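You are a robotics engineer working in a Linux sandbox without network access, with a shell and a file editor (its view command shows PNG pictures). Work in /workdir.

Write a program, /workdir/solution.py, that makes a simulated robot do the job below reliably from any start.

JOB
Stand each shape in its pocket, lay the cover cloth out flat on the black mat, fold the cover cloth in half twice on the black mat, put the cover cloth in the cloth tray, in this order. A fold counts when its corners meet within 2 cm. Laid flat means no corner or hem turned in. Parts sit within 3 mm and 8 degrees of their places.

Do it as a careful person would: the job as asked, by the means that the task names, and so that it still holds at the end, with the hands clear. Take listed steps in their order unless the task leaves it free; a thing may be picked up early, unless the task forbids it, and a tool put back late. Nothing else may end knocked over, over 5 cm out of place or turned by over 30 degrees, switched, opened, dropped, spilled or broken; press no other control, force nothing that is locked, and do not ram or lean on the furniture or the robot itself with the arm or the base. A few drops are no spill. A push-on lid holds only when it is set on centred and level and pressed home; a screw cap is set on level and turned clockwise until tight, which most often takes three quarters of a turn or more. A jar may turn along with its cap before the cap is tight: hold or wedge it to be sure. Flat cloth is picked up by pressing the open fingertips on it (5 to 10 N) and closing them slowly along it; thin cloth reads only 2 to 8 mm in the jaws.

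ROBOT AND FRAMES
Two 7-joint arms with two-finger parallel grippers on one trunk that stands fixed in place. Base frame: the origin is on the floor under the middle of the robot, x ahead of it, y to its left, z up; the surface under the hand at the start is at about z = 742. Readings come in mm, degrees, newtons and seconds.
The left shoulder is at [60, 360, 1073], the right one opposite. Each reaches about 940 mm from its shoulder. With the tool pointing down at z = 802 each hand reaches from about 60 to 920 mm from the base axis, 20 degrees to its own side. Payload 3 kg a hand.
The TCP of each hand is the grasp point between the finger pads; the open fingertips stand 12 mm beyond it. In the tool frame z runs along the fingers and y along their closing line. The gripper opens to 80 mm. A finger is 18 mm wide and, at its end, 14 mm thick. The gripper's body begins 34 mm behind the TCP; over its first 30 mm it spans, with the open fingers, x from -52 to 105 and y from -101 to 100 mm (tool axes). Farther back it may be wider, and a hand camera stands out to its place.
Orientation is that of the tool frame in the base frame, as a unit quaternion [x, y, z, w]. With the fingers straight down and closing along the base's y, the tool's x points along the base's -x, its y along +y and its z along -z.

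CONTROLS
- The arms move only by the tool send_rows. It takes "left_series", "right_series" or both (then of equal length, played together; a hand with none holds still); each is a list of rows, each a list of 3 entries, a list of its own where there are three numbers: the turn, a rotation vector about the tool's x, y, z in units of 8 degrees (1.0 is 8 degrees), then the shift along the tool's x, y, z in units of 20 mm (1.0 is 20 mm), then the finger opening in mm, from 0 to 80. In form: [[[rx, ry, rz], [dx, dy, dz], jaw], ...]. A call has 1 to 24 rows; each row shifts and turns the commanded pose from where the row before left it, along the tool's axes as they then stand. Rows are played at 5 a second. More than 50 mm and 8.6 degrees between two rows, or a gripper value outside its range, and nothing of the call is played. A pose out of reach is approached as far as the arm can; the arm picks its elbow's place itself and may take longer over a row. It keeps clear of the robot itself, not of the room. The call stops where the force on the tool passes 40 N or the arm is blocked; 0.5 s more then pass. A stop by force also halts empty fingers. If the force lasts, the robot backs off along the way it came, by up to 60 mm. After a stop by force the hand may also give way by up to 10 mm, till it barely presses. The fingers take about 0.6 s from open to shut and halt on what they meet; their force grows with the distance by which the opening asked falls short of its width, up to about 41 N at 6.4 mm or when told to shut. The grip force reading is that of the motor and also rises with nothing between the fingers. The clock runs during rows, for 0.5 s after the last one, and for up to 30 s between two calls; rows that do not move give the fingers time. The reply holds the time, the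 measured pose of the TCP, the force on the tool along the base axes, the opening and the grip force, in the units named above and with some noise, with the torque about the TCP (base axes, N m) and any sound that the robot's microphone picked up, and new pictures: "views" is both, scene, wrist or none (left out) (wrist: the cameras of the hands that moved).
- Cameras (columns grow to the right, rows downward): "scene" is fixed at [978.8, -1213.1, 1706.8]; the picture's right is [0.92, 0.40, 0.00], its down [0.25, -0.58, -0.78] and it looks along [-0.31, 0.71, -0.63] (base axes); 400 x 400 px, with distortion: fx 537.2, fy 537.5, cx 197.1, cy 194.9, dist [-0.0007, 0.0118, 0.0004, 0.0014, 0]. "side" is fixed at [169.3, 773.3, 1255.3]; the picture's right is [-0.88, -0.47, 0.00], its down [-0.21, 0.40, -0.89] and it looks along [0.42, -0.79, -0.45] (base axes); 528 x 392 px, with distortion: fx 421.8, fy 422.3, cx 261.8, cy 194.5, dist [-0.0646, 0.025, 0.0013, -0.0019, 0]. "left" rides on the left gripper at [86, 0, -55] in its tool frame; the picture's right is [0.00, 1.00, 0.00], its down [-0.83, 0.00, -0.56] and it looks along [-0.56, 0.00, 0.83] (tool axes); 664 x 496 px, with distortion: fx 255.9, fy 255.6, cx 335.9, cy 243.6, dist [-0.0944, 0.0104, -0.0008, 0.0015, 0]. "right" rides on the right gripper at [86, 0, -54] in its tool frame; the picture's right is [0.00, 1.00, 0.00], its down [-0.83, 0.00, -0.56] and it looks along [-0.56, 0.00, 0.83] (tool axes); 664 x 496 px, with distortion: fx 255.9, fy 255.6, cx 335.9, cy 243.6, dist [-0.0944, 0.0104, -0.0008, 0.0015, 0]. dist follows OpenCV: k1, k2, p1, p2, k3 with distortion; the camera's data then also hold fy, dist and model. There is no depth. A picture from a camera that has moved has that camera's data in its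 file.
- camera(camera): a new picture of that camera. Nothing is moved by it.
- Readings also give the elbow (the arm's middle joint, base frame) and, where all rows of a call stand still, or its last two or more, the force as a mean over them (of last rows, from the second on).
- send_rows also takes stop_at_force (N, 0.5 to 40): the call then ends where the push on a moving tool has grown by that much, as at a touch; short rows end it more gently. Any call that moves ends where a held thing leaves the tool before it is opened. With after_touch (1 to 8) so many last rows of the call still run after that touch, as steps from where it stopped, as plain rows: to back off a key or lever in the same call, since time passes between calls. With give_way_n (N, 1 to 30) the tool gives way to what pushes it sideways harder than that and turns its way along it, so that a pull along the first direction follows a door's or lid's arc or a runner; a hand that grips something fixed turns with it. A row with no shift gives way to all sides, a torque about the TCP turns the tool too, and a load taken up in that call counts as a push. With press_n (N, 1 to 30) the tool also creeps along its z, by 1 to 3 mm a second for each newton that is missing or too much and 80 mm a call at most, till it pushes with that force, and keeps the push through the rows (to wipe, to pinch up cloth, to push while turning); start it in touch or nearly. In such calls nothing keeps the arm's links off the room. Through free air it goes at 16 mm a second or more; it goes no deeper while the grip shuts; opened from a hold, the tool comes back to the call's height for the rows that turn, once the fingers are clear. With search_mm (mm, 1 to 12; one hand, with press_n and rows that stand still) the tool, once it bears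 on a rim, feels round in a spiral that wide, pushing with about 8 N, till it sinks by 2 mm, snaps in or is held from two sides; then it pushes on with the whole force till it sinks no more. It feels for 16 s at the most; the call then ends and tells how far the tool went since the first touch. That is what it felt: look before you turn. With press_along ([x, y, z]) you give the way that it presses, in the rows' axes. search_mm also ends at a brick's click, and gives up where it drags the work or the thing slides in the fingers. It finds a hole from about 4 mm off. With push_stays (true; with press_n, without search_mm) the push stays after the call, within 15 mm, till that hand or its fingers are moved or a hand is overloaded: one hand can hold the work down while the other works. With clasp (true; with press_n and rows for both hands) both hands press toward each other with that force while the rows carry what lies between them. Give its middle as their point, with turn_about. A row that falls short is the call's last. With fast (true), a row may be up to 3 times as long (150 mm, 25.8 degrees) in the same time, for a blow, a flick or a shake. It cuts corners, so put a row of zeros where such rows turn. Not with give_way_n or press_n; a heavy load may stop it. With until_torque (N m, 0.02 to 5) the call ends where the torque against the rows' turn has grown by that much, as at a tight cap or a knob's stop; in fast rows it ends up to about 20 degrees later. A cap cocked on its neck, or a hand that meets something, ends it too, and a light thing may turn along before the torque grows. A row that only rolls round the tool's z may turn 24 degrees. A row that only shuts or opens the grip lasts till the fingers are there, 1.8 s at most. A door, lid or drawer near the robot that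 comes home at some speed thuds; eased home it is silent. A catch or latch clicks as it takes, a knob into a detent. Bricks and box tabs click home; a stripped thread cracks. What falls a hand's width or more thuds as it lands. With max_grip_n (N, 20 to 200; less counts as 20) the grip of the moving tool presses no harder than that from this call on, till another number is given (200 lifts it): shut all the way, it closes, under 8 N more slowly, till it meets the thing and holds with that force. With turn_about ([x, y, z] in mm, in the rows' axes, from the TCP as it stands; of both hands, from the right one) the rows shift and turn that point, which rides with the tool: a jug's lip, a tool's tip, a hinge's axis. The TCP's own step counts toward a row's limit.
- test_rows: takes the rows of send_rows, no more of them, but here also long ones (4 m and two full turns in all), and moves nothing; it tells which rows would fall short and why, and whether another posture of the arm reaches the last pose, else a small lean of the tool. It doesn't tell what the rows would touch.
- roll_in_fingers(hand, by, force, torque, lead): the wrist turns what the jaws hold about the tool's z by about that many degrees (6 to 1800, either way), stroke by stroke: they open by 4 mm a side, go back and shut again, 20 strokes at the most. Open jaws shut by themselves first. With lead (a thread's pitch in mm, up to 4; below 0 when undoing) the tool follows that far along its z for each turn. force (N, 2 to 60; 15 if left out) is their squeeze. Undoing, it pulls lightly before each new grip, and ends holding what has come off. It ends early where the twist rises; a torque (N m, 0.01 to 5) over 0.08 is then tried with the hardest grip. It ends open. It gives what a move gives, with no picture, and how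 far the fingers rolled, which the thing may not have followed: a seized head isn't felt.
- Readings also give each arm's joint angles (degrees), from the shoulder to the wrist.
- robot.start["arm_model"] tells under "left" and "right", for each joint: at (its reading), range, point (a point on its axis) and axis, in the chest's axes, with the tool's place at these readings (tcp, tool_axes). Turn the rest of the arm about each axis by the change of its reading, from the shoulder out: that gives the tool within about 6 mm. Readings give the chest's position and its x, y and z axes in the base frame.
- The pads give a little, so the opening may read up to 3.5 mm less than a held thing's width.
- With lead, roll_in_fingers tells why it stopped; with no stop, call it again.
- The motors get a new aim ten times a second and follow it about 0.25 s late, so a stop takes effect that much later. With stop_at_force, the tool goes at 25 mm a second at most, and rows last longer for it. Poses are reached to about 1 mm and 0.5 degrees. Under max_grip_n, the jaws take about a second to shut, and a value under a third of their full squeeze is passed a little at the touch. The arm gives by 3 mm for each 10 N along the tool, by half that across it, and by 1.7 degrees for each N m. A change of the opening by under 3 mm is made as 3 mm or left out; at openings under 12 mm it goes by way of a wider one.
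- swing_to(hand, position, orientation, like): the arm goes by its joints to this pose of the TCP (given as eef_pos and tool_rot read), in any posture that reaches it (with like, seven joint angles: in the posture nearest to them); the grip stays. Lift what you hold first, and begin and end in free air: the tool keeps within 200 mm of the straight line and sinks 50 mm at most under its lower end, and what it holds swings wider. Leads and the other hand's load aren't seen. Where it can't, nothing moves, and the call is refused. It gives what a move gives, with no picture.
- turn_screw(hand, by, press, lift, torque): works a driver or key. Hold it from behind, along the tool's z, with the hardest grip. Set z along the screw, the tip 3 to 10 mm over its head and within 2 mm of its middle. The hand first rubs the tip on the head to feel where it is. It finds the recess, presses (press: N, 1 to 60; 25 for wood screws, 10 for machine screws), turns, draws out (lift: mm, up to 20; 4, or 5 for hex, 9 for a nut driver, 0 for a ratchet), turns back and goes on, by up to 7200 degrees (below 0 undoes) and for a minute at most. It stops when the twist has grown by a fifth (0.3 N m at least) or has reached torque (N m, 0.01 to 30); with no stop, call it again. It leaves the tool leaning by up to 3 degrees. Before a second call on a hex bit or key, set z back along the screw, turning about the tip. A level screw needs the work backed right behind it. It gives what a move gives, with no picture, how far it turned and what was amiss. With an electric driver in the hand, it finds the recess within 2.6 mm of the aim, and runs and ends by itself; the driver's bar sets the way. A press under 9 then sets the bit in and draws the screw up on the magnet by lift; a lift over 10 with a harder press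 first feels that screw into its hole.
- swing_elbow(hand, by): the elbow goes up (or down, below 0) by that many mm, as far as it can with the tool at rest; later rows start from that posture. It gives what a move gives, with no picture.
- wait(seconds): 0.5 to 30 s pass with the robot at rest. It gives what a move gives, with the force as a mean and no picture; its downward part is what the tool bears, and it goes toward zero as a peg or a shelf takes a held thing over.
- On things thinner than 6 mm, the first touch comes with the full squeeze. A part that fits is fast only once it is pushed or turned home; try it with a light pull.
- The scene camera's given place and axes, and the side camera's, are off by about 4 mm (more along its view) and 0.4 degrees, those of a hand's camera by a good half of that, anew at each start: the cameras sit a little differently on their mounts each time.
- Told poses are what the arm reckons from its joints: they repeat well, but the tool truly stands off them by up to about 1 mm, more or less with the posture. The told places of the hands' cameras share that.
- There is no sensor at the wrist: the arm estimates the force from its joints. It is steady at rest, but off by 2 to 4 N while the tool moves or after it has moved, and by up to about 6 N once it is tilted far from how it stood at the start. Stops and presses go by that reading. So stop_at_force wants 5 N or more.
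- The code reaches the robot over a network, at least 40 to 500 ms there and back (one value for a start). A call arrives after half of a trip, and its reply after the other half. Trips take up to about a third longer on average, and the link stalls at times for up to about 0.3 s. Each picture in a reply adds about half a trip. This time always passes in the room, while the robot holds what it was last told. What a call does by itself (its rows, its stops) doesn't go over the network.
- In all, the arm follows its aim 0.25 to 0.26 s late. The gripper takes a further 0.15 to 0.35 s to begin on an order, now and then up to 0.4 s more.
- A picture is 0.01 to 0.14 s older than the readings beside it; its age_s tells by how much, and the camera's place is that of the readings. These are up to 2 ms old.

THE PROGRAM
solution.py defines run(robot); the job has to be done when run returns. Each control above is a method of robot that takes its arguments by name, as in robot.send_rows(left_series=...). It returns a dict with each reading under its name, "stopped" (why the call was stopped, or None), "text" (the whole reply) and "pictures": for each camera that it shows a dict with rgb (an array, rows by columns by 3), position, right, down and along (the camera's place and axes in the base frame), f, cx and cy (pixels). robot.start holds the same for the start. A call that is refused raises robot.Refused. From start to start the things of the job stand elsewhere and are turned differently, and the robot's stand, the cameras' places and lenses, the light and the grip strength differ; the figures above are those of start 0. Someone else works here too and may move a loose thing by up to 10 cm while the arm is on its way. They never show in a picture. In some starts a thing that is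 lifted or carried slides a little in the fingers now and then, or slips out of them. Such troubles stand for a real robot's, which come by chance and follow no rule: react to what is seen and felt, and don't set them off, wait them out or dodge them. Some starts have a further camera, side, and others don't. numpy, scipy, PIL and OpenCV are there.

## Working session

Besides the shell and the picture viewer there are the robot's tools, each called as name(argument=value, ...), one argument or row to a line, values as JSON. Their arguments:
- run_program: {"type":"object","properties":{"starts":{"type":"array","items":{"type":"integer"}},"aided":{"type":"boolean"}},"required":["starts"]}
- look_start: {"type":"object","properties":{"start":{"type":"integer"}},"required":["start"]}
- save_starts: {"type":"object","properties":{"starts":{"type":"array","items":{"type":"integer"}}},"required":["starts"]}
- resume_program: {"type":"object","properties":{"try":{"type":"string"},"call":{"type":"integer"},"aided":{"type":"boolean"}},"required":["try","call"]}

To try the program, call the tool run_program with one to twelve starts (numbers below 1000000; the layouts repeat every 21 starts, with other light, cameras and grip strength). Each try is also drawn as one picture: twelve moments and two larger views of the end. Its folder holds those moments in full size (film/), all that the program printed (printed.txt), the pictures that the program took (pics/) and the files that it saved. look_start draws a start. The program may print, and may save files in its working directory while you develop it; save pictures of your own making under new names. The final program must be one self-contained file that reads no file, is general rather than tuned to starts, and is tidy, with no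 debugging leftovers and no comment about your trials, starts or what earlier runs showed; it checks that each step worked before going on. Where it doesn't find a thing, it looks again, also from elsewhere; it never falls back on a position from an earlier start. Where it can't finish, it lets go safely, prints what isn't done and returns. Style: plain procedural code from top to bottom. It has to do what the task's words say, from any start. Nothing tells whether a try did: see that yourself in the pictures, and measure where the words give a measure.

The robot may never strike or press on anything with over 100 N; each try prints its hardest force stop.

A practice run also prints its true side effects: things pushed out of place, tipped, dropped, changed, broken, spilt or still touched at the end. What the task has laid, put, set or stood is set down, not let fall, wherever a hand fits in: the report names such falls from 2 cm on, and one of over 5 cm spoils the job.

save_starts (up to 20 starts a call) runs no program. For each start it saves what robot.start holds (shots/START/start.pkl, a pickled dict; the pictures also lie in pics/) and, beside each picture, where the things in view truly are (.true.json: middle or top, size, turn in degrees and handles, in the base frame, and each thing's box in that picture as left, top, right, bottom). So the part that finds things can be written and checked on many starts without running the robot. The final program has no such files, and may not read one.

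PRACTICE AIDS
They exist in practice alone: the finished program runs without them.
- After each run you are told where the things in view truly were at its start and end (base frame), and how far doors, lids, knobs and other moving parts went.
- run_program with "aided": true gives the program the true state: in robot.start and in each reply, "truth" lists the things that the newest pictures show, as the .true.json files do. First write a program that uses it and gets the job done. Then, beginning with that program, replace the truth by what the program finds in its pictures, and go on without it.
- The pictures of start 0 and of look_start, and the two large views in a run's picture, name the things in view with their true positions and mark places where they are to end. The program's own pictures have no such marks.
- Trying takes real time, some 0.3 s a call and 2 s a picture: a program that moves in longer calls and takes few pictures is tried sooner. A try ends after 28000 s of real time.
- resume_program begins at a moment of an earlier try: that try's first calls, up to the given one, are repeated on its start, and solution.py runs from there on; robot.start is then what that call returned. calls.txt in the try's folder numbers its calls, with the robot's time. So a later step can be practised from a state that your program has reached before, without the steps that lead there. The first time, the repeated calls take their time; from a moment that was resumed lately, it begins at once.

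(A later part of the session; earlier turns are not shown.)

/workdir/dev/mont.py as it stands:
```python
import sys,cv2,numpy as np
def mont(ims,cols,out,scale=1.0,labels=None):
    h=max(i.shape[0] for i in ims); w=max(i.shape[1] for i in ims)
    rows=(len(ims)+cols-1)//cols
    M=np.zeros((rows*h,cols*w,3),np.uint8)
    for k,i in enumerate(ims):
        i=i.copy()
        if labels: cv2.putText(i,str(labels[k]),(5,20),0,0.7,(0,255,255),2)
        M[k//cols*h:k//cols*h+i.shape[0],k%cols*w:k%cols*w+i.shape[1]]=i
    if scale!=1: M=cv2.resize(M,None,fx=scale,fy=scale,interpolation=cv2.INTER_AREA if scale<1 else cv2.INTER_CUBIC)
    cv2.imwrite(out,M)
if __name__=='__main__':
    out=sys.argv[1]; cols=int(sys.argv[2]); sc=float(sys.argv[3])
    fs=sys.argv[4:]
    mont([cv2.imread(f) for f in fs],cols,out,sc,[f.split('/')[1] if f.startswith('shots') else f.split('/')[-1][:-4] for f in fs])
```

```bash
cd /workdir && ls && ls src dev && wc -l src/* && cat src/a_base.py
```

```text
__pycache__
dev
out
pics
runs
shots
solution.py
src
start0
dev:
base0.py
base1.py
build.sh
colstat.py
crop.py
e1.py
e10.py
e11.py
e12.py
e13.py
e14.py
e15.py
e16.py
e17.py
e2.py
e3.py
e4.py
e5.py
e6.py
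e7.py
e8.py
e9.py
lg.sh
m_fall.py
m_shapes.py
mont.py
off.py
show.sh
summ.py
t1.py
t10.py
t2.py
t3.py
t4.py
t5.py
t6.py
t7.py
t8.py
t9.py
vis.py

src:
a_base.py
b_shapes.py
z_main.py
  427 src/a_base.py
  642 src/b_shapes.py
    6 src/z_main.py
 1075 total
"""Stands eight shapes in their pockets, lays the cloth flat, folds it twice and puts it in the tray.

Lengths are in mm and angles in degrees, in the base frame. A pose is the array
[x, y, z, yaw, lean_x, lean_y, jaw]: yaw is the heading in which the hand's camera faces, and lean is
how far the fingers point away from straight down, as a vector in the plane of the table.
"""
import itertools

import cv2
import numpy as np
from scipy.optimize import least_squares
from scipy.spatial.transform import Rotation
import time, pickle, traceback  #D

HANDS = ("left", "right")
SIDE = {"left": 1.0, "right": -1.0}
OTHER = {"left": "right", "right": "left"}
TABLE_Z = 740.0
MAT_Z = 742.0
MAT_HALF = 218.0
GRID_LINES = np.arange(-180, 181, 40.0)

READINGS = {}                                       # the robot's latest readings
ASKED_JAW = {}                                      # the opening last asked of each hand
MOUNT = {hand: np.zeros(6) for hand in HANDS}       # turn and shift of each camera on its mount
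PLACES = {}                                         # where things were last seen


class Trouble(Exception):
    """A step did not work out."""


DEV = {'t0': time.time(), 'n': 0}  #D
def log(*a):  #D
    if 'file' not in DEV: DEV['file'] = open('log.txt', 'w'); np.set_printoptions(precision=1, suppress=True, linewidth=250)  #D
    print('%6.1f %4d #%d' % (READINGS.get('t', 0), time.time() - DEV['t0'], DEV['n'] - 1), *[str(x).replace('\n', '') for x in a], file=DEV['file'], flush=True)  #D
def truth(name):  #D
    return next((t for t in READINGS.get('truth') or [] if t['name'] == name), {})  #D
# ---------------------------------------------------------------- geometry

def norm(vector):
    return float(np.linalg.norm(vector))


def unit(vector):
    return np.asarray(vector, float) / max(norm(vector), 1e-9)


def wrap(angle, period=360.0):
    return (angle + period / 2) % period - period / 2


def heading(vector):
    return float(np.degrees(np.arctan2(vector[1], vector[0])))


def toward(angle):
    return np.stack([np.cos(np.radians(angle)), np.sin(np.radians(angle))], -1)


def placed(points, place):
    """Points of a thing's own plane, with the thing at place = (x, y, yaw)."""
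    return np.asarray(points, float) @ np.array([toward(place[2]), toward(place[2] + 90)]) + place[:2]


def at_height(points, z):
    points = np.asarray(points, float)
    return np.concatenate([points, np.full(points.shape[:-1] + (1,), z)], -1)


def rectangle(half_x, half_y):
    return np.array([[half_x, half_y], [-half_x, half_y], [-half_x, -half_y], [half_x, -half_y]], float)


def hull(points):
    points = np.asarray(points, float)
    return points[cv2.convexHull(points.astype(np.float32), returnPoints=False)[:, 0]]


def ring_points(ring, count):
    """So many points, evenly spread along a closed line."""
    ring = np.vstack([ring, ring[:1]])
    way = np.append(0, np.cumsum(np.linalg.norm(np.diff(ring, axis=0), axis=1)))
    stops = np.linspace(0, way[-1], count, endpoint=False)
    return np.column_stack([np.interp(stops, way, values) for values in ring.T])


def side_normals(polygon):
    """Outward normals of the sides of a counter-clockwise polygon."""
    sides = np.roll(polygon, -1, 0) - polygon
    return sides[:, ::-1] * [1, -1] / np.linalg.norm(sides, axis=1, keepdims=True)


def along_sides(polygon, spacing):
    """Points spread along a polygon's sides, and their outward normals."""
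    points, normals = [], []
    for start, end, normal in zip(polygon, np.roll(polygon, -1, 0), side_normals(polygon)):
        count = max(1, round(norm(end - start) / spacing))
        points += [start + (end - start) * (k + 0.5) / count for k in range(count)]
        normals += [normal] * count
    return np.array(points), np.array(normals)


def gap_between(first, second):
    """The room between two convex polygons; below zero where they overlap."""
    ways = np.vstack([side_normals(first), -side_normals(second)]).T
    return float(((second @ ways).min(0) - (first @ ways).max(0)).max())


# ---------------------------------------------------------------- moving

def pose(xy, z, yaw=0.0, lean=(0, 0), jaw=np.nan):
    return np.array([xy[0], xy[1], z, yaw, lean[0], lean[1], jaw], float)


def shifted(start, by=(0, 0), z=None, up=0.0, jaw=np.nan):
    return pose(start[:2] + by, (start[2] if z is None else z) + up, start[3], start[4:6], jaw)


def lean_matrix(lean):
    return Rotation.from_rotvec([lean[1], -lean[0], 0], degrees=True).as_matrix()


def tool_axes(target):
    spin = Rotation.from_euler("z", target[3], degrees=True).as_matrix()
    return lean_matrix(target[4:6]) @ spin @ np.diag([-1.0, 1.0, -1.0])


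def shoulder(hand):
    return np.array([60.0, 360.0 * SIDE[hand], 1073.0])


def outward(hand, xy):
    return unit(np.asarray(xy[:2]) - shoulder(hand)[:2])


def easy_yaw(hand, xy):
    """The yaw in the middle of the wrist's range at this place."""
    return heading(outward(hand, xy)) - 45 * SIDE[hand]


def wrist_yaw(hand, yaw, xy):
    """The yaw within the wrist's range that comes nearest to this heading."""
    middle = easy_yaw(hand, xy)
    return middle + float(np.clip(wrap(yaw - middle), -150, 150))


def spare_reach(hand, target):
    """How much farther the arm could stretch at this pose."""
    fingers = tool_axes(target)[:, 2]
    arm = target[:3] - 207 * fingers - shoulder(hand)
    along = arm @ fingers
    return 712 - float(np.hypot(along, norm(arm - along * fingers) - 88))


def within_reach(hand, target):
    """The pose, drawn toward the shoulder as far as need be."""
    while spare_reach(hand, target) < 25:
        target = shifted(target, -10 * outward(hand, target), jaw=target[6])
    return target


def note(reply):
    READINGS.update(reply)
    DEV['n'] += 1  #D
    return reply


def where(hand):
    axes = Rotation.from_quat(READINGS[hand + "_tool_rot"]).as_matrix()
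    position = READINGS[hand + "_eef_pos"]
    lean = unit(axes[:2, 2]) * np.degrees(np.arccos(np.clip(-axes[2, 2], -1, 1)))
    yaw = heading(-(lean_matrix(lean).T @ axes)[:2, 0])
    by_joint = heading(outward(hand, position)) + SIDE[hand] * READINGS[hand + "_joint angles"][6]
    return pose(position, position[2], by_joint + wrap(yaw - by_joint), lean, ASKED_JAW.get(hand, opening(hand)))


def opening(hand):
    return float(np.clip(READINGS[hand + "_grip_width"], 0, 80))


def move(robot, paths, step=45.0, **options):
    """Leads each hand through its poses, the hands in step with each other. Tells whether all arrived."""
    paths = {hand: np.vstack([where(hand), path]) for hand, path in paths.items()}
    turn_step = 22.0 if options.get("fast") else 7.8
    rows = {hand: [] for hand in paths}
    for leg in range(1, len(next(iter(paths.values())))):
        changes = [path[leg] - path[leg - 1] for path in paths.values()]
        count = int(max(max(norm(change[:3]) / step, norm(change[3:6] * [1, 1.15, 1.15]) / turn_step)
                        for change in changes)) + 1
        for hand, path in paths.items():
            if np.isnan(path[leg, 6]):
                path[leg, 6] = path[leg - 1, 6]
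            between = np.linspace(path[leg - 1], path[leg], count + 1)
            for before, after in zip(between, between[1:]):
                to_tool = tool_axes(before).T
                turn = Rotation.from_matrix(to_tool @ tool_axes(after)).as_rotvec(degrees=True)
                shift = to_tool @ (after[:3] - before[:3])
                rows[hand].append([(turn / 8).tolist(), (shift / 20).tolist(), float(path[leg, 6])])
    for first in range(0, len(next(iter(rows.values()))), 24):
        series = {hand + "_series": rows[hand][first:first + 24] for hand in paths}
        if note(robot.send_rows(**series, **options))["stopped"]:
            log('   stopped:', READINGS['stopped'][:120])  #D
            break
    ASKED_JAW.update({hand: path[-1, 6] for hand, path in paths.items()})
    misses = [where(hand) - path[-1] for hand, path in paths.items()]
    for (h, w), m in zip(paths.items(), misses): log('  mv', h[0], np.round(w[-1]).astype(int).tolist(), 'err', m[:6], 'F', READINGS[h + '_wrist_force'], 'w', opening(h), READINGS[h + '_grip_force'], 'q', np.round(READINGS[h + '_joint angles']).astype(int).tolist(), READINGS['text'].split('chest axes')[1].partition('\n')[2][:300], READINGS['text'][:200] if norm(m[:3]) > 8 and not READINGS['stopped'] else '')  #D
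    return not READINGS["stopped"] and all(norm(miss[:3]) < 8 and norm(miss[3:6]) < 4 for miss in misses)


def go(robot, paths, step=45.0, **options):
    """A move that has to arrive; if it merely fell short, it is given a second go."""
    ends = {hand: np.atleast_2d(path)[-1] for hand, path in paths.items()}
    if not move(robot, paths, step, **options) and (READINGS["stopped"] or not move(robot, ends, step, **options)):
        raise Trouble("a hand did not get to its place")


def travel(robot, hand, target):
    """Takes a hand through free air, rising first and sinking last; by its joints if need be."""
    start = where(hand)
    top = max(start[2], target[2])
    path = [shifted(start, z=min(top, max(start[2], 850))), shifted(target, z=min(top, max(target[2], 850))), target]
    if move(robot, {hand: path}) or move(robot, {hand: [shifted(where(hand), z=path[0][2])] + path[1:]}):
        return
    try:
        note(robot.swing_to(hand=hand, position=path[1][:3].tolist(),
                            orientation=Rotation.from_matrix(tool_axes(target)).as_quat().tolist()))
    except robot.Refused as refusal:
        raise Trouble("a hand cannot get to its place") from refusal
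    log('SWUNG', hand, where(hand))  #D
    last = target.copy()
    last[3] = where(hand)[3] + wrap(target[3] - where(hand)[3])
    go(robot, {hand: last})


def hold_still(robot, hands, jaws, **options):
    """Rows that only set the fingers' opening."""
    rows = [[[0, 0, 0], [0, 0, 0], float(jaw)] for jaw in jaws]
    note(robot.send_rows(**{hand + "_series": rows for hand in hands}, **options))
    ASKED_JAW.update({hand: float(jaws[-1]) for hand in hands})
    for h in hands: log('  jaw', h[0], jaws, READINGS[h + '_eef_pos'], 'F', READINGS[h + '_wrist_force'], 'w', opening(h), READINGS[h + '_grip_force'], READINGS['stopped'] or '', READINGS['text'].split('chest axes')[1].partition('\n')[2][:300])  #D


def stand_aside(robot, hand):
    rest = pose((430, 430 * SIDE[hand]), 1000)
    if norm((where(hand) - rest)[:3]) > 30:
        travel(robot, hand, rest)


# ---------------------------------------------------------------- seeing

def camera_frame(picture, mount=None):
    """The camera's place and its axes (right, down, along), set right by how it sits on its mount."""
    mount = MOUNT[picture["hand"]] if mount is None else mount
    axes = np.array([picture["right"], picture["down"], picture["along"]], float).T
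    return picture["position"] + axes @ mount[3:], axes @ Rotation.from_rotvec(mount[:3], degrees=True).as_matrix()


def to_rays(picture, points, mount=None):
    """Points of the room as the pinhole camera sees them, at unit depth."""
    origin, axes = camera_frame(picture, mount)
    local = (points - origin) @ axes
    return local[..., :2] / np.maximum(local[..., 2:], 1e-3)


def to_pixels(picture, points):
    x, y = np.moveaxis(np.clip(to_rays(picture, points), -4, 4), -1, 0)
    k1, k2, p1, p2, k3 = picture["dist"]
    r = x * x + y * y
    gain = 1 + r * (k1 + r * (k2 + r * k3))
    return np.stack([picture["cx"] + picture["f"] * (x * gain + 2 * p1 * x * y + p2 * (r + 2 * x * x)),
                     picture["cy"] + picture["fy"] * (y * gain + 2 * p2 * x * y + p1 * (r + 2 * y * y))], -1)


def pixel_rays(picture, pixels):
    lens = np.array([[picture["f"], 0, picture["cx"]], [0, picture["fy"], picture["cy"]], [0, 0, 1]])
    return cv2.undistortPointsIter(np.asarray(pixels, float).reshape(-1, 1, 2), lens, np.array(picture["dist"], float),
                                   None, None, (cv2.TERM_CRITERIA_COUNT, 25, 0))[:, 0]


def onto_plane(picture, rays, z, mount=None):
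    origin, axes = camera_frame(picture, mount)
    ways = at_height(rays, 1.0) @ axes.T
    return origin[:2] + ways[..., :2] * (z - origin[2]) / np.minimum(ways[..., 2:], -1e-3)


def depth_at(picture, ray, z):
    return float((at_height(onto_plane(picture, ray, z), z) - picture["position"]) @ np.array(picture["along"]))


def prepare(picture, hand, tool):
    """Adds white-balanced colours, and a mask of what the hand's own gripper leaves in view."""
    picture = dict(picture, hand=hand, tool=tool, position=np.array(picture["position"], float))
    rgb = cv2.GaussianBlur(np.asarray(picture["rgb"], np.float32), (0, 0), 0.7)
    height, width = rgb.shape[:2]
    gripper_white = rgb[int(0.92 * height):int(0.98 * height), int(0.3 * width):int(0.7 * width)].mean((0, 1))
    picture["colour"] = rgb * (gripper_white.mean() / gripper_white)
    picture["hsv"] = cv2.cvtColor(picture["colour"], cv2.COLOR_RGB2HSV)
    picture["grey"] = picture["colour"].mean(2)
    free = np.zeros((height, width), np.uint8)
    free[3:int(0.81 * height), 3:-3] = 1
    half = tool[6] / 2
    tip = [(x, y, z) for x in (-10, 10) for y in (half - 1, half + 16) for z in (17, -9)]
    link = [(x, y, z) for x in (-13, 13) for y, z in ((half + 3, -9), (half + 19, -9), (half / 2 + 8, -38), (half / 2 + 44, -34))]
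    for side, part in itertools.product((-1, 1), (tip, link)):
        corners = (np.array(part) * [1, side, 1]) @ tool_axes(tool).T + tool[:3]
        cv2.fillConvexPoly(free, hull(to_pixels(picture, corners)).astype(np.int32), 0)
    picture["free"] = cv2.erode(free, np.ones((5, 5), np.uint8))
    return picture


def look(robot, hand):
    picture = note(robot.camera(camera=hand))["pictures"][hand]
    pickle.dump((picture, hand, shifted(where(hand), jaw=opening(hand)), READINGS.get('truth'), MOUNT, PLACES), open('look%03d.pkl' % (DEV['n'] - 1), 'wb'))  #D
    return prepare(picture, hand, shifted(where(hand), jaw=opening(hand)))


def sample(picture, layer, points):
    """What a layer of the picture holds at a grid of points of the room; zero outside the picture."""
    pixels = to_pixels(picture, points).astype(np.float32)
    return cv2.remap(np.asarray(layer, np.float32), pixels[..., 0], pixels[..., 1], cv2.INTER_LINEAR)


def floor_grid(low, high, cell, z):
    """The points of a level map whose rows run along x and whose columns run along y."""
    xs, ys = np.arange(low[0], high[0], cell), np.arange(low[1], high[1], cell)
    return at_height(np.stack(np.meshgrid(xs, ys, indexing="ij"), -1), z)


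def disc(radius):
    return cv2.getStructuringElement(cv2.MORPH_ELLIPSE, (2 * radius + 1, 2 * radius + 1))


def colour_mask(picture, colour):
    hue, hue_range, least_saturation = colour
    hsv = picture["hsv"]
    return ((abs(wrap(hsv[..., 0] - hue)) < hue_range) & (hsv[..., 1] > least_saturation)
            & (hsv[..., 1] * hsv[..., 2] > 14))


def peak_offsets(response, offsets):
    """Where each row of the response peaks, and how high."""
    rows = np.arange(len(response))
    best = np.clip(response.argmax(1), 1, len(offsets) - 2)
    before, top, after = (response[rows, best + k] for k in (-1, 0, 1))
    fraction = np.clip((after - before) / np.maximum(4 * top - 2 * before - 2 * after, 1e-6), -0.5, 0.5)
    return offsets[best] + fraction * (offsets[1] - offsets[0]), top


# ---------------------------------------------------------------- the mat and the cameras' mounts

def mat_outline():
    return PLACES["mat"] + rectangle(MAT_HALF, MAT_HALF)


def locate_mat(pictures):
    """The middle of the dark square with light table all round it."""
    grid = floor_grid((100, -650), (1100, 450), 4.0, MAT_Z)
    dark = np.zeros(grid.shape[:2], np.float32)
    for picture in pictures:
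        red = picture["colour"][..., 0]
        light = red > 0.5 * np.percentile(red[picture["free"] > 0], 92)
        dark += sample(picture, np.where(light, -1.0, 1.0) * picture["free"], grid)
    offsets = abs(np.arange(-60, 61) * 4.0)
    beyond = np.maximum.outer(offsets, offsets) - MAT_HALF
    pattern = -np.sign(beyond) * (abs(beyond) < 16)
    score = cv2.filter2D(np.clip(dark, -1, 1), -1, pattern / abs(pattern).sum(), borderType=cv2.BORDER_CONSTANT)
    log('mat score', score.max())  #D
    if score.max() < 0.45:
        raise Trouble("the mat is not to be seen")
    return grid[np.unravel_index(score.argmax(), score.shape)][:2]


def trace_grid(picture, mat, search):
    """Finds the mat's printed lines: the rays to them, their places on the mat and their normals."""
    lines = np.array([(line, along) for line in GRID_LINES for along in np.arange(-205, 206, 10.0)])
    points = np.vstack([lines, lines[:, ::-1]])
    normals = np.repeat(np.eye(2), len(lines), 0)
    offsets = np.arange(-search - 4, search + 4.1, 0.5)
    probes = at_height(placed(points[:, None] + normals[:, None] * offsets[:, None], mat), MAT_Z)
    grey = cv2.GaussianBlur(sample(picture, picture["grey"], probes), (5, 1), 1.2)
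    ridge = grey[:, 8:-8] / (np.maximum(grey[:, :-16], grey[:, 16:]) + 3)
    found, strength = peak_offsets(grey[:, 8:-8] * (ridge > 1.12), offsets[8:-8])
    plain = picture["free"] * (picture["hsv"][..., 1] * picture["hsv"][..., 2] < 16)
    seen = at_height(placed(points + normals * found[:, None], mat), MAT_Z)
    near = np.linalg.norm(seen - picture["position"], axis=1) < 1.7 * (picture["position"][2] - MAT_Z)
    good = (strength > 0) & near & (sample(picture, plain, probes).min(1) > 0.5)
    return to_rays(picture, seen[good]), points[good], normals[good]


def grid_misfit(guess, traces):
    """Guess holds the mat's place and both mounts; the mounts are expected to be only a little off."""
    mounts = dict(zip(HANDS, guess[3:].reshape(2, 6)))
    misfits = [mount / [0.25, 0.25, 0.25, 2.5, 2.5, 3.5] for mount in mounts.values()]
    for picture, (rays, points, normals) in traces:
        seen = onto_plane(picture, rays, MAT_Z, mounts[picture["hand"]])
        misfits.append(((seen - placed(points, guess[:3])) * normals).sum(1))
    return np.concatenate(misfits)


def fit_mounts(pictures, middle):
    """Settles the mat's place and the cameras' mounts so that all pictures agree on the grid."""
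    guess = np.concatenate([middle, [0], MOUNT["left"], MOUNT["right"]])
    for search in (12, 5, 2):
        traces = [(picture, trace_grid(picture, guess[:3], search)) for picture in pictures]
        guess = least_squares(grid_misfit, guess, args=(traces,), loss="soft_l1", f_scale=0.5).x
        MOUNT.update(zip(HANDS, guess[3:].reshape(2, 6)))
    log('MOUNT', np.round(guess, 2).tolist(), [len(t[1][0]) for t in traces], 'rms', np.median(abs(grid_misfit(guess, traces))), truth('black mat').get('top'))  #D
    return guess[:2]


def study_mat(robot):
    pictures = [look(robot, hand) for hand in HANDS]
    try:
        middle = locate_mat(pictures)
    except Trouble:
        for hand in HANDS:
            travel(robot, hand, pose((600, 200 * SIDE[hand] - 80), 1100, lean=(-12, 0)))
            pictures.append(look(robot, hand))
        middle = locate_mat(pictures)
    for hand in reversed(HANDS):
        stand_aside(robot, OTHER[hand])
        for offset, yaw in (((-130, 20), 0), ((-60, 150), -80), ((0, 150), -160)):
            spot = middle + np.array(offset) * [1, SIDE[hand]]
            travel(robot, hand, pose(spot, 910, yaw * SIDE[hand]))
            pictures.append(look(robot, hand))
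    PLACES["mat"] = fit_mounts(pictures, middle)
```

```bash
cd /workdir && cat src/z_main.py && cat dev/build.sh && cat dev/off.py && cat dev/lg.sh
```

```text
def run(robot):
    note(robot.start)
    study_mat(robot)
    stand_shapes(robot)
#!/bin/bash
# build.sh [main file] ; with "final" strips the development lines
cd /workdir
if [ "$1" = final ]; then cat src/[a-y]_*.py src/z_main.py | grep -v '#D$' > solution.py
else cat src/[a-y]_*.py ${1:-src/z_main.py} > solution.py; fi
python3 -m py_compile solution.py && wc -l solution.py
import sys,json,glob,pickle,os
sys.path.insert(0,'/workdir/dev')
os.chdir('/workdir/out')
for f in sorted(glob.glob('/workdir/src/[a-y]_*.py')): exec(compile(open(f).read(),f,'exec'),globals())
from mont import mont
np.set_printoptions(precision=1, suppress=True, linewidth=200)
VERB=[False]
def log(*a):
    if VERB[0]: print(*a)
def start(s):
    st=pickle.load(open(f'/workdir/shots/{s}/start.pkl','rb')); note(st); ASKED_JAW.clear(); PLACES.clear()
    for h in HANDS: MOUNT[h]=np.zeros(6)
    T={}
    for f in glob.glob(f'/workdir/shots/{s}/pics/*.true.json'):
        for t in json.load(open(f))['things']: T[t['name']]=t
    READINGS['truth']=list(T.values())
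    return [prepare(st['pictures'][h],h,where(h)) for h in HANDS]
def saved(f):
    pic,h,tool,tr,m,pl=pickle.load(open(f,'rb')); MOUNT.update(m); PLACES.clear(); PLACES.update(pl); READINGS['truth']=tr
    return prepare(pic,h,tool)
def L(run,n): return saved(glob.glob(f'/workdir/runs/{run}*/look{n:03d}.pkl')[0] if not os.path.isdir(f'/workdir/runs/{run}') else f'/workdir/runs/{run}/look{n:03d}.pkl')
def bgr(p,g=1.0): return np.ascontiguousarray(np.clip(np.asarray(p['rgb'])[:,:,::-1]*g,0,255).astype(np.uint8))
#!/bin/bash
# lg.sh run regex [width]
grep -E "$2" /workdir/runs/$1/log.txt | sed "s/array//g; s/'//g; s/np.float64//g; s/\(\.[0-9][0-9]\)[0-9]*/\1/g; s/\.0\b//g; s/  */ /g; s/, side: None//; s/the commanded pose.*//" | cut -c1-${3:-170}
```

```bash
cd /workdir && sed -n 1,330p src/b_shapes.py
```

```text
# ---------------------------------------------------------------- finding the board and the shapes

BOARD = rectangle(124, 62)
BOARD_TOP = 760.0
POCKET_FLOOR = 746.0
POCKET_PLAY = 2.0
UPRIGHT_REACH = 782.0       # from the shoulder, with the fingers straight down
CIRCLE = toward(np.arange(0, 360, 15))
CENTRED = set()             # the shapes that were seen from close by to stand in the middle of their pockets

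# Outlines lie as they do in the board. A colour is a hue, its range and the least saturation.
# A shape looks the same after a turn by its period. Grips are the headings along which fingers may close,
# and sides are those that face down when it has fallen over.
SHAPES = {
    "square": dict(outline=rectangle(14, 14), height=45, colour=(8, 8, 0.55),
                   pocket=(-93, 31), period=90, grips=(0,), sides=(0,)),
    "thick cylinder": dict(outline=20 * CIRCLE, height=36, colour=(225, 18, 0.55),
                           pocket=(-31, 31), period=15, grips=(0,), sides=(0,)),
    "hexagon": dict(outline=19 * CIRCLE[::4], height=42, colour=(47, 10, 0.66),
                    pocket=(31, 31), period=60, grips=(90,), sides=(90,)),
    "triangle": dict(outline=22 * CIRCLE[6::8], height=40, colour=(114, 28, 0.55),
                     pocket=(93, 31), period=120, grips=(90,), sides=(270,)),
    "thin cylinder": dict(outline=12 * CIRCLE, height=50, colour=(25, 8, 0.68),
                          pocket=(-93, -31), period=15, grips=(0,), sides=(0,)),
    "slab": dict(outline=rectangle(9, 22), height=36, colour=(299, 25, 0.5),
                 pocket=(-31, -31), period=180, grips=(0, 90), sides=(0, 90)),
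    "diamond": dict(outline=CIRCLE[::6] * [14, 23], height=40, colour=(342, 18, 0.36),
                    pocket=(31, -31), period=180, grips=(31.3, -31.3), sides=(31.3,)),
    "oval": dict(outline=CIRCLE * [13.5, 22], height=38, colour=(181, 18, 0.55),
                 pocket=(93, -31), period=180, grips=(0,), sides=(0,)),
}


def pocket_place(name, board):
    return np.append(placed(SHAPES[name]["pocket"], board), board[2])


def is_round(name):
    return SHAPES[name]["period"] < 30


def board_edges():
    """Points on the rims of the board and its pockets, with normals that point to the lighter side."""
    points, normals = along_sides(BOARD, 8)
    for shape in SHAPES.values():
        rim, out = along_sides(shape["outline"], 6)
        points = np.vstack([points, rim + POCKET_PLAY * out + shape["pocket"]])
        normals = np.vstack([normals, out])
    return points, normals


def shape_pixels(picture, names=SHAPES):
    coloured = np.any([colour_mask(picture, SHAPES[name]["colour"]) for name in names], 0)
    return cv2.morphologyEx(coloured.astype(np.uint8), cv2.MORPH_OPEN, disc(2))


def fit_board(picture, board):
    """Draws a guess of the board's place onto the edges in view. Also gives the share of them that fit.

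    The board may be propped up by the mat; how much higher it seems is noted in the picture.
    """
    points, normals = board_edges()
    on_rim = (abs(points) >= BOARD[0]).any(1)
    plain = picture["free"] * (1 - shape_pixels(picture))
    yellowness = 20 + picture["colour"] @ [0.5, 0.5, -0.8]
    guess = np.append(board, 0.0)
    for search in (8, 5, 3, 2):
        ways, arms = placed(normals, (0, 0, guess[2])), placed(points, (0, 0, guess[2]))
        slants = ((arms + guess[:2] - picture["position"][:2]) * ways).sum(1) / (picture["position"][2] - BOARD_TOP)
        wall_shows = (slants < 0) == on_rim
        offsets = np.arange(-search - 2, search + 2.1, 0.5)
        probes = at_height(placed(points[:, None] + normals[:, None] * offsets[:, None], guess), BOARD_TOP + guess[3])
        probes[on_rim & wall_shows, :, 2] += TABLE_Z - BOARD_TOP
        shade = np.where(on_rim[:, None], sample(picture, yellowness, probes), sample(picture, picture["grey"], probes))
        shade = cv2.GaussianBlur(shade, (5, 1), 1.0)
        step = shade[:, 6:-2] - shade[:, 2:-6]
        found, strength = peak_offsets(np.where(on_rim[:, None], abs(step), step), offsets[4:-4])
        in_view = sample(picture, plain, probes).min(1) > 0.5
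        good = in_view & (strength > 0.07 * shade.mean(1) + 1) & (abs(found) < search - 0.3)
        levers = np.column_stack([ways, np.radians(arms[:, 0] * ways[:, 1] - arms[:, 1] * ways[:, 0]), slants])
        change = np.zeros(4)
        for _ in range(5):
            weights = good * np.where(wall_shows, 0.5, 1) / np.hypot(1, (found - levers @ change) / (search / 5))
            weighted = levers.T * (weights / (1 + slants ** 2)) ** 2
            change = np.linalg.solve(weighted @ levers + 0.2 * np.eye(4), weighted @ found - [0, 0, 0, 0.2 * guess[3]])
        guess += change
    picture["board rise"] = guess[3]
    DEV['dz'] = guess[3]  #D
    return guess[:3], float((good & (abs(found - levers @ change) < 1.2)).sum() / (in_view.sum() + 15))


def locate_board(picture):
    """Searches a picture for eight pockets, each either dark or filled by its own shape."""
    cell = 3.0
    grid = floor_grid((250, -150), (1120, 650), cell, BOARD_TOP)
    grey = cv2.medianBlur(sample(picture, np.where(picture["free"], picture["grey"], 255), grid), 3)
    grey[grey == 0] = 255
    covered = cv2.dilate(sample(picture, shape_pixels(picture), grid), disc(1)) > 0.5
    filled = cv2.morphologyEx(grey * ~covered, cv2.MORPH_CLOSE, disc(9))
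    dark = (grey < 0.75 * filled) & (filled < 0.55 * np.percentile(picture["grey"], 85)) & ~covered
    signs = []
    for shape in SHAPES.values():
        top = at_height(grid[..., :2], POCKET_FLOOR + shape["height"] - 8)
        sign = np.maximum(dark, 1.5 * sample(picture, colour_mask(picture, shape["colour"]), top))
        signs.append(cv2.GaussianBlur(sign, (0, 0), 2.5) - cv2.GaussianBlur(sign, (0, 0), 9))
    guesses = []
    for yaw in range(0, 360, 4):
        score = 0
        for name, sign in zip(SHAPES, signs):
            row, column = pocket_place(name, (0, 0, yaw))[:2] / cell
            score = score + cv2.warpAffine(sign, np.array([[1, 0, -column], [0, 1, -row]]), sign.shape[::-1])
        guesses.append((score.max(), *grid[np.unravel_index(score.argmax(), score.shape)][:2], yaw))
    best = max(guesses)
    flipped = max(guess for guess in guesses if abs(wrap(guess[3] - best[3])) > 160)
    fits = [(fit_board(picture, guess[1:]), guess[0]) for guess in (best, flipped)]
    return max(fits, key=lambda fit: fit[0][1] + fit[1] / 8)[0]


def body(name, side=None):
    """A shape's corners above the middle of its foot, standing or else lying on the side that faces that heading."""
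    shape = SHAPES[name]
    corners = np.vstack([at_height(shape["outline"], 0), at_height(shape["outline"], shape["height"])])
    if side is None:
        return corners
    down, across = corners[:, :2] @ toward(side), corners[:, :2] @ toward(side + 90)
    return np.column_stack([corners[:, 2] - shape["height"] / 2, across, down.max() - down])


def sharpest_edge(picture, ring):
    """Moves each point of a ring of pixels in or out to where the colour changes fastest."""
    normals, offsets = side_normals(ring), np.arange(-3.5, 3.6, 0.5)
    probes = (ring[:, None] + normals[:, None] * offsets[:, None]).astype(np.float32)
    colours = cv2.remap(picture["colour"], probes[..., 0], probes[..., 1], cv2.INTER_LINEAR)
    colours -= 0.75 * colours.mean(2, keepdims=True)
    change = np.linalg.norm(colours[:, 2:] - colours[:, :-2], axis=2)
    return ring + normals * peak_offsets(change, offsets[1:-1])[0][:, None]


def blobs(picture, name):
    """Patches of a shape's colour: the rays to points round each, and whether nothing hides its edge there."""
    mask = cv2.morphologyEx(colour_mask(picture, SHAPES[name]["colour"]).astype(np.uint8), cv2.MORPH_OPEN, disc(1))
    hidden = cv2.dilate(shape_pixels(picture, SHAPES.keys() - {name}), disc(4)) | (picture["free"] == 0)
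    found = []
    for contour in cv2.findContours(mask, cv2.RETR_EXTERNAL, cv2.CHAIN_APPROX_NONE)[0]:
        if cv2.contourArea(contour) > 120:
            pixels = ring_points(hull(contour[:, 0]), 48)
            columns, rows = np.round(pixels).astype(int).T
            rays = pixel_rays(picture, sharpest_edge(picture, pixels))
            found.append(dict(middle=rays.mean(0), rays=rays, sure=hidden[rows, columns] == 0))
    return found


def outline_misfit(picture, blob, corners):
    """By how many mm the outline of these corners passes the patch, at each point round it."""
    outline = hull(to_rays(picture, corners))
    normals = side_normals(outline)
    misfit = ((outline * normals).sum(1) - blob["rays"] @ normals.T).min(1)
    misfit *= depth_at(picture, blob["middle"], corners[:, 2].mean())
    return np.where(blob["sure"] | (misfit < 0), misfit, 0.05 * misfit)


def resting_misfit(place, picture, blob, corners, rim):
    """The misfit of a body at a place; below a pocket's rim it shows only through the opening."""
    corners = np.column_stack([placed(corners[:, :2], place), corners[:, 2]])
    misfit = outline_misfit(picture, blob, corners)
    if rim is None:
        return misfit
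    return np.minimum(misfit, outline_misfit(picture, blob, np.vstack([corners[corners[:, 2] > BOARD_TOP], rim])))


def fit_resting(picture, blob, name, foot, side, yaws, rim=None):
    """The reading of a patch as a shape that rests in the given way."""
    corners = body(name, side) + [0, 0, foot]
    middle = onto_plane(picture, blob["middle"], (corners[:, 2].max() + (foot if rim is None else BOARD_TOP)) / 2)
    args = (picture, blob, corners, rim)
    guesses = sorted(([*middle, yaw] for yaw in yaws), key=lambda place: norm(resting_misfit(place, *args)))
    best = min((least_squares(resting_misfit, guess, args=args, loss="soft_l1", max_nfev=15) for guess in guesses[:2]),
               key=lambda fit: fit.cost)
    misfit = np.sqrt(2 * best.cost / max(blob["sure"].sum(), 1)) + 2 * (1 - blob["sure"].mean()) ** 2
    return dict(place=best.x, misfit=float(misfit), foot=foot, side=side, seated=rim is not None)


def pocket_rim(name):
    outline = SHAPES[name]["outline"]
    after = side_normals(outline)
    before = np.roll(after, 1, 0)
    return outline + POCKET_PLAY * (before + after) / (1 + (before * after).sum(1, keepdims=True))


def read_blob(picture, blob, name):
    """The likeliest reading of a patch: the shape in its pocket, standing elsewhere or, failing those, lying."""
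    shape, pocket = SHAPES[name], pocket_place(name, PLACES["board"])
    middle = onto_plane(picture, blob["middle"], BOARD_TOP + 5)
    readings = []
    if norm(middle - pocket[:2]) < 30:
        rise = float(np.clip(picture.get("board rise", 0), -2, 3))
        rim = at_height(placed(pocket_rim(name), pocket), BOARD_TOP + rise)
        seated = fit_resting(picture, blob, name, POCKET_FLOOR + rise, None, [pocket[2]], rim)
        if norm((seated["place"] - pocket)[:2]) < 6:
            readings.append((seated["misfit"] - 0.6, seated))
    feet = [MAT_Z if abs(middle - PLACES["mat"]).max() < MAT_HALF else TABLE_Z]
    if gap_between(placed(BOARD, PLACES["board"]), middle + CIRCLE) < 0:
        feet.append(BOARD_TOP)
    for side, foot in itertools.product((None, *shape["sides"]), feet):
        doubt = 0 if side is None else 0.3
        if not any(score < 0.3 + doubt for score, _ in readings):
            reading = fit_resting(picture, blob, name, foot, side, range(0, shape["period"] if side is None else 360, 15))
            readings.append((reading["misfit"] + doubt, reading))
    return min(readings, key=lambda pair: pair[0])[1]


def find_shape(picture, name):
    """Where a shape is and how it rests, with the misfit of that reading; None if it isn't seen."""
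    readings = []
    for blob in blobs(picture, name):
        x, y = onto_plane(picture, blob["middle"], BOARD_TOP)
        size = np.ptp(blob["rays"] @ CIRCLE.T, axis=0).max() * depth_at(picture, blob["middle"], BOARD_TOP)
        if 20 < size < 110 and 200 < x < 1100 and -350 < y < 680:
            readings.append(read_blob(picture, blob, name))
    return min((reading for reading in readings if reading["misfit"] < 2.5), key=lambda r: r["misfit"], default=None)


def true_shape(name):  #D
    t = next((t for t in READINGS.get('truth') or [] if name[:6] in t['name']), {})  #D
    if t and name == 'triangle': t = dict(t, centre=(np.append(-5.5 * toward(t['yaw'] + 90), 0) + t['centre']).round(1).tolist())  #D
    return [t.get(k) for k in ('centre', 'yaw', 'tilt', 'foot_top_z')]  #D
def true_miss(name):  #D
    t, s = truth('shape board'), true_shape(name)  #D
    if not t or not s[0]: return None  #D
    m = np.array([*s[0][:2], s[1]]) - pocket_place(name, np.array([*t['centre'][:2], t['yaw']]))  #D
    return np.array([*m[:2], wrap(m[2], SHAPES[name]['period']), s[2], s[3][0]])  #D
def survey(robot):
    """Finds the board and the shapes, looking from further places as long as one is missing or in doubt."""
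    stand_aside(robot, "right")
    edge = PLACES["mat"][1] + MAT_HALF
    views = [PLACES.get("board", np.array([720, edge + 170]))[:2] - [20, 0]]
    views += [(x, edge + y) for x, y in ((520, 180), (390, 230), (620, 370), (560, 0), (790, 230), (370, 0))]
    pictures, boards = [], []
    for view in views:
        travel(robot, "left", within_reach("left", pose(view, 970, jaw=80)))
        pictures.append(look(robot, "left"))
        boards.append(locate_board(pictures[-1]))
        board, share = max(boards, key=lambda fit: fit[1])
        log('BOARD', boards[-1], truth('shape board').get('centre'), truth('shape board').get('yaw'))  #D
        if share < 0.52:
            continue
        board_seen(board)
        for name in SHAPES:
            readings = filter(None, (find_shape(picture, name) for picture in pictures))
            PLACES[name] = min(readings, key=lambda reading: reading["misfit"], default=None)
        if all(PLACES[name] and PLACES[name]["misfit"] < 1 + 0.6 * PLACES[name]["seated"] for name in SHAPES):
            break
    if share < 0.52:
        raise Trouble("the board is not to be seen")
    for name in SHAPES: log('SHAPE', name, PLACES[name], true_shape(name))  #D
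    things = [PLACES.get("table", mat_outline()), placed(BOARD, board)] + [footprint(name) for name in loose_shapes()]
    PLACES["table"] = hull(np.vstack(things))


def board_seen(board):
    """Notes the board's place. If it has shifted without being dragged, it now belongs where it was put."""
    home = PLACES.setdefault("board home", board)
    before = PLACES.get("board", board)
    if norm((board - before)[:2]) > (45 if PLACES.pop("board unsure", False) else 20):
        PLACES["board home"] = home + board - before
        log('BOARD JUMP', before, board)  #D
    PLACES["board"] = board


def track_board(picture):
    board, share = fit_board(picture, PLACES["board"])
    log('BOARD', board, '%.2f' % share, truth('shape board').get('centre'), truth('shape board').get('yaw'))  #D
    if share < 0.45:
        raise Trouble("the board is not where it was seen")
    PLACES["board"] = board
    return board


def footprint(name):
    shape = PLACES[name]
    place = pocket_place(name, PLACES["board"]) if shape["seated"] else shape["place"]
    return placed(hull(body(name, shape["side"])[:, :2]), place)


def seated_shapes():
    return [name for name in SHAPES if PLACES.get(name) and PLACES[name]["seated"]]


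def loose_shapes():
    return [name for name in SHAPES if PLACES.get(name) and not PLACES[name]["seated"]]


def obstacles_for(name):
    return [placed(BOARD, PLACES["board"])] + [footprint(other) for other in SHAPES if other != name and PLACES[other]]


def free_spot(name, room=40, keep_out=()):
    """A place beside the mat with room round it, close to the shape and amid things seen to stand on the table."""
    obstacles, table = obstacles_for(name) + list(keep_out), PLACES["table"].astype(np.float32)
    merits = []
    for spot in floor_grid((300, PLACES["mat"][1] + MAT_HALF + 30), (800, 560), 15.0, 0)[..., :2].reshape(-1, 2):
        if cv2.pointPolygonTest(table, tuple(spot), True) > 10 and 350 < norm(spot - shoulder("left")[:2]) < 680:
            gap = min(gap_between(spot + 24 * CIRCLE[::3], outline) for outline in obstacles)
            merits.append((min(gap, room) - norm(spot - PLACES[name]["place"][:2]) / 25, *spot))
    if not merits:
        raise Trouble(f"there is no room to put the {name} down")
    return np.array(max(merits)[1:])


# ---------------------------------------------------------------- handling the shapes

GRIP_DEPTH = 5.0            # of the grasp point under a shape's top
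CARRY_Z = 850.0


def grip_span(name, closing):
    """A shape's width along a heading of its own, and the middle of that width."""
    extent = SHAPES[name]["outline"] @ toward(closing)
    return np.ptp(extent), toward(closing) * (extent.max() + extent.min()) / 2


def tilted_pose(spot, z, yaw, tilt, jaw=np.nan):
    """A pose of the left hand, tilted about its closing line; a tilt above zero lifts the camera."""
    middle = easy_yaw("left", spot)
    return pose(spot, z, middle + wrap(yaw - middle), -tilt * toward(yaw), jaw)


def grip_pose(name, place, foot, grip, jaw=np.nan):
```

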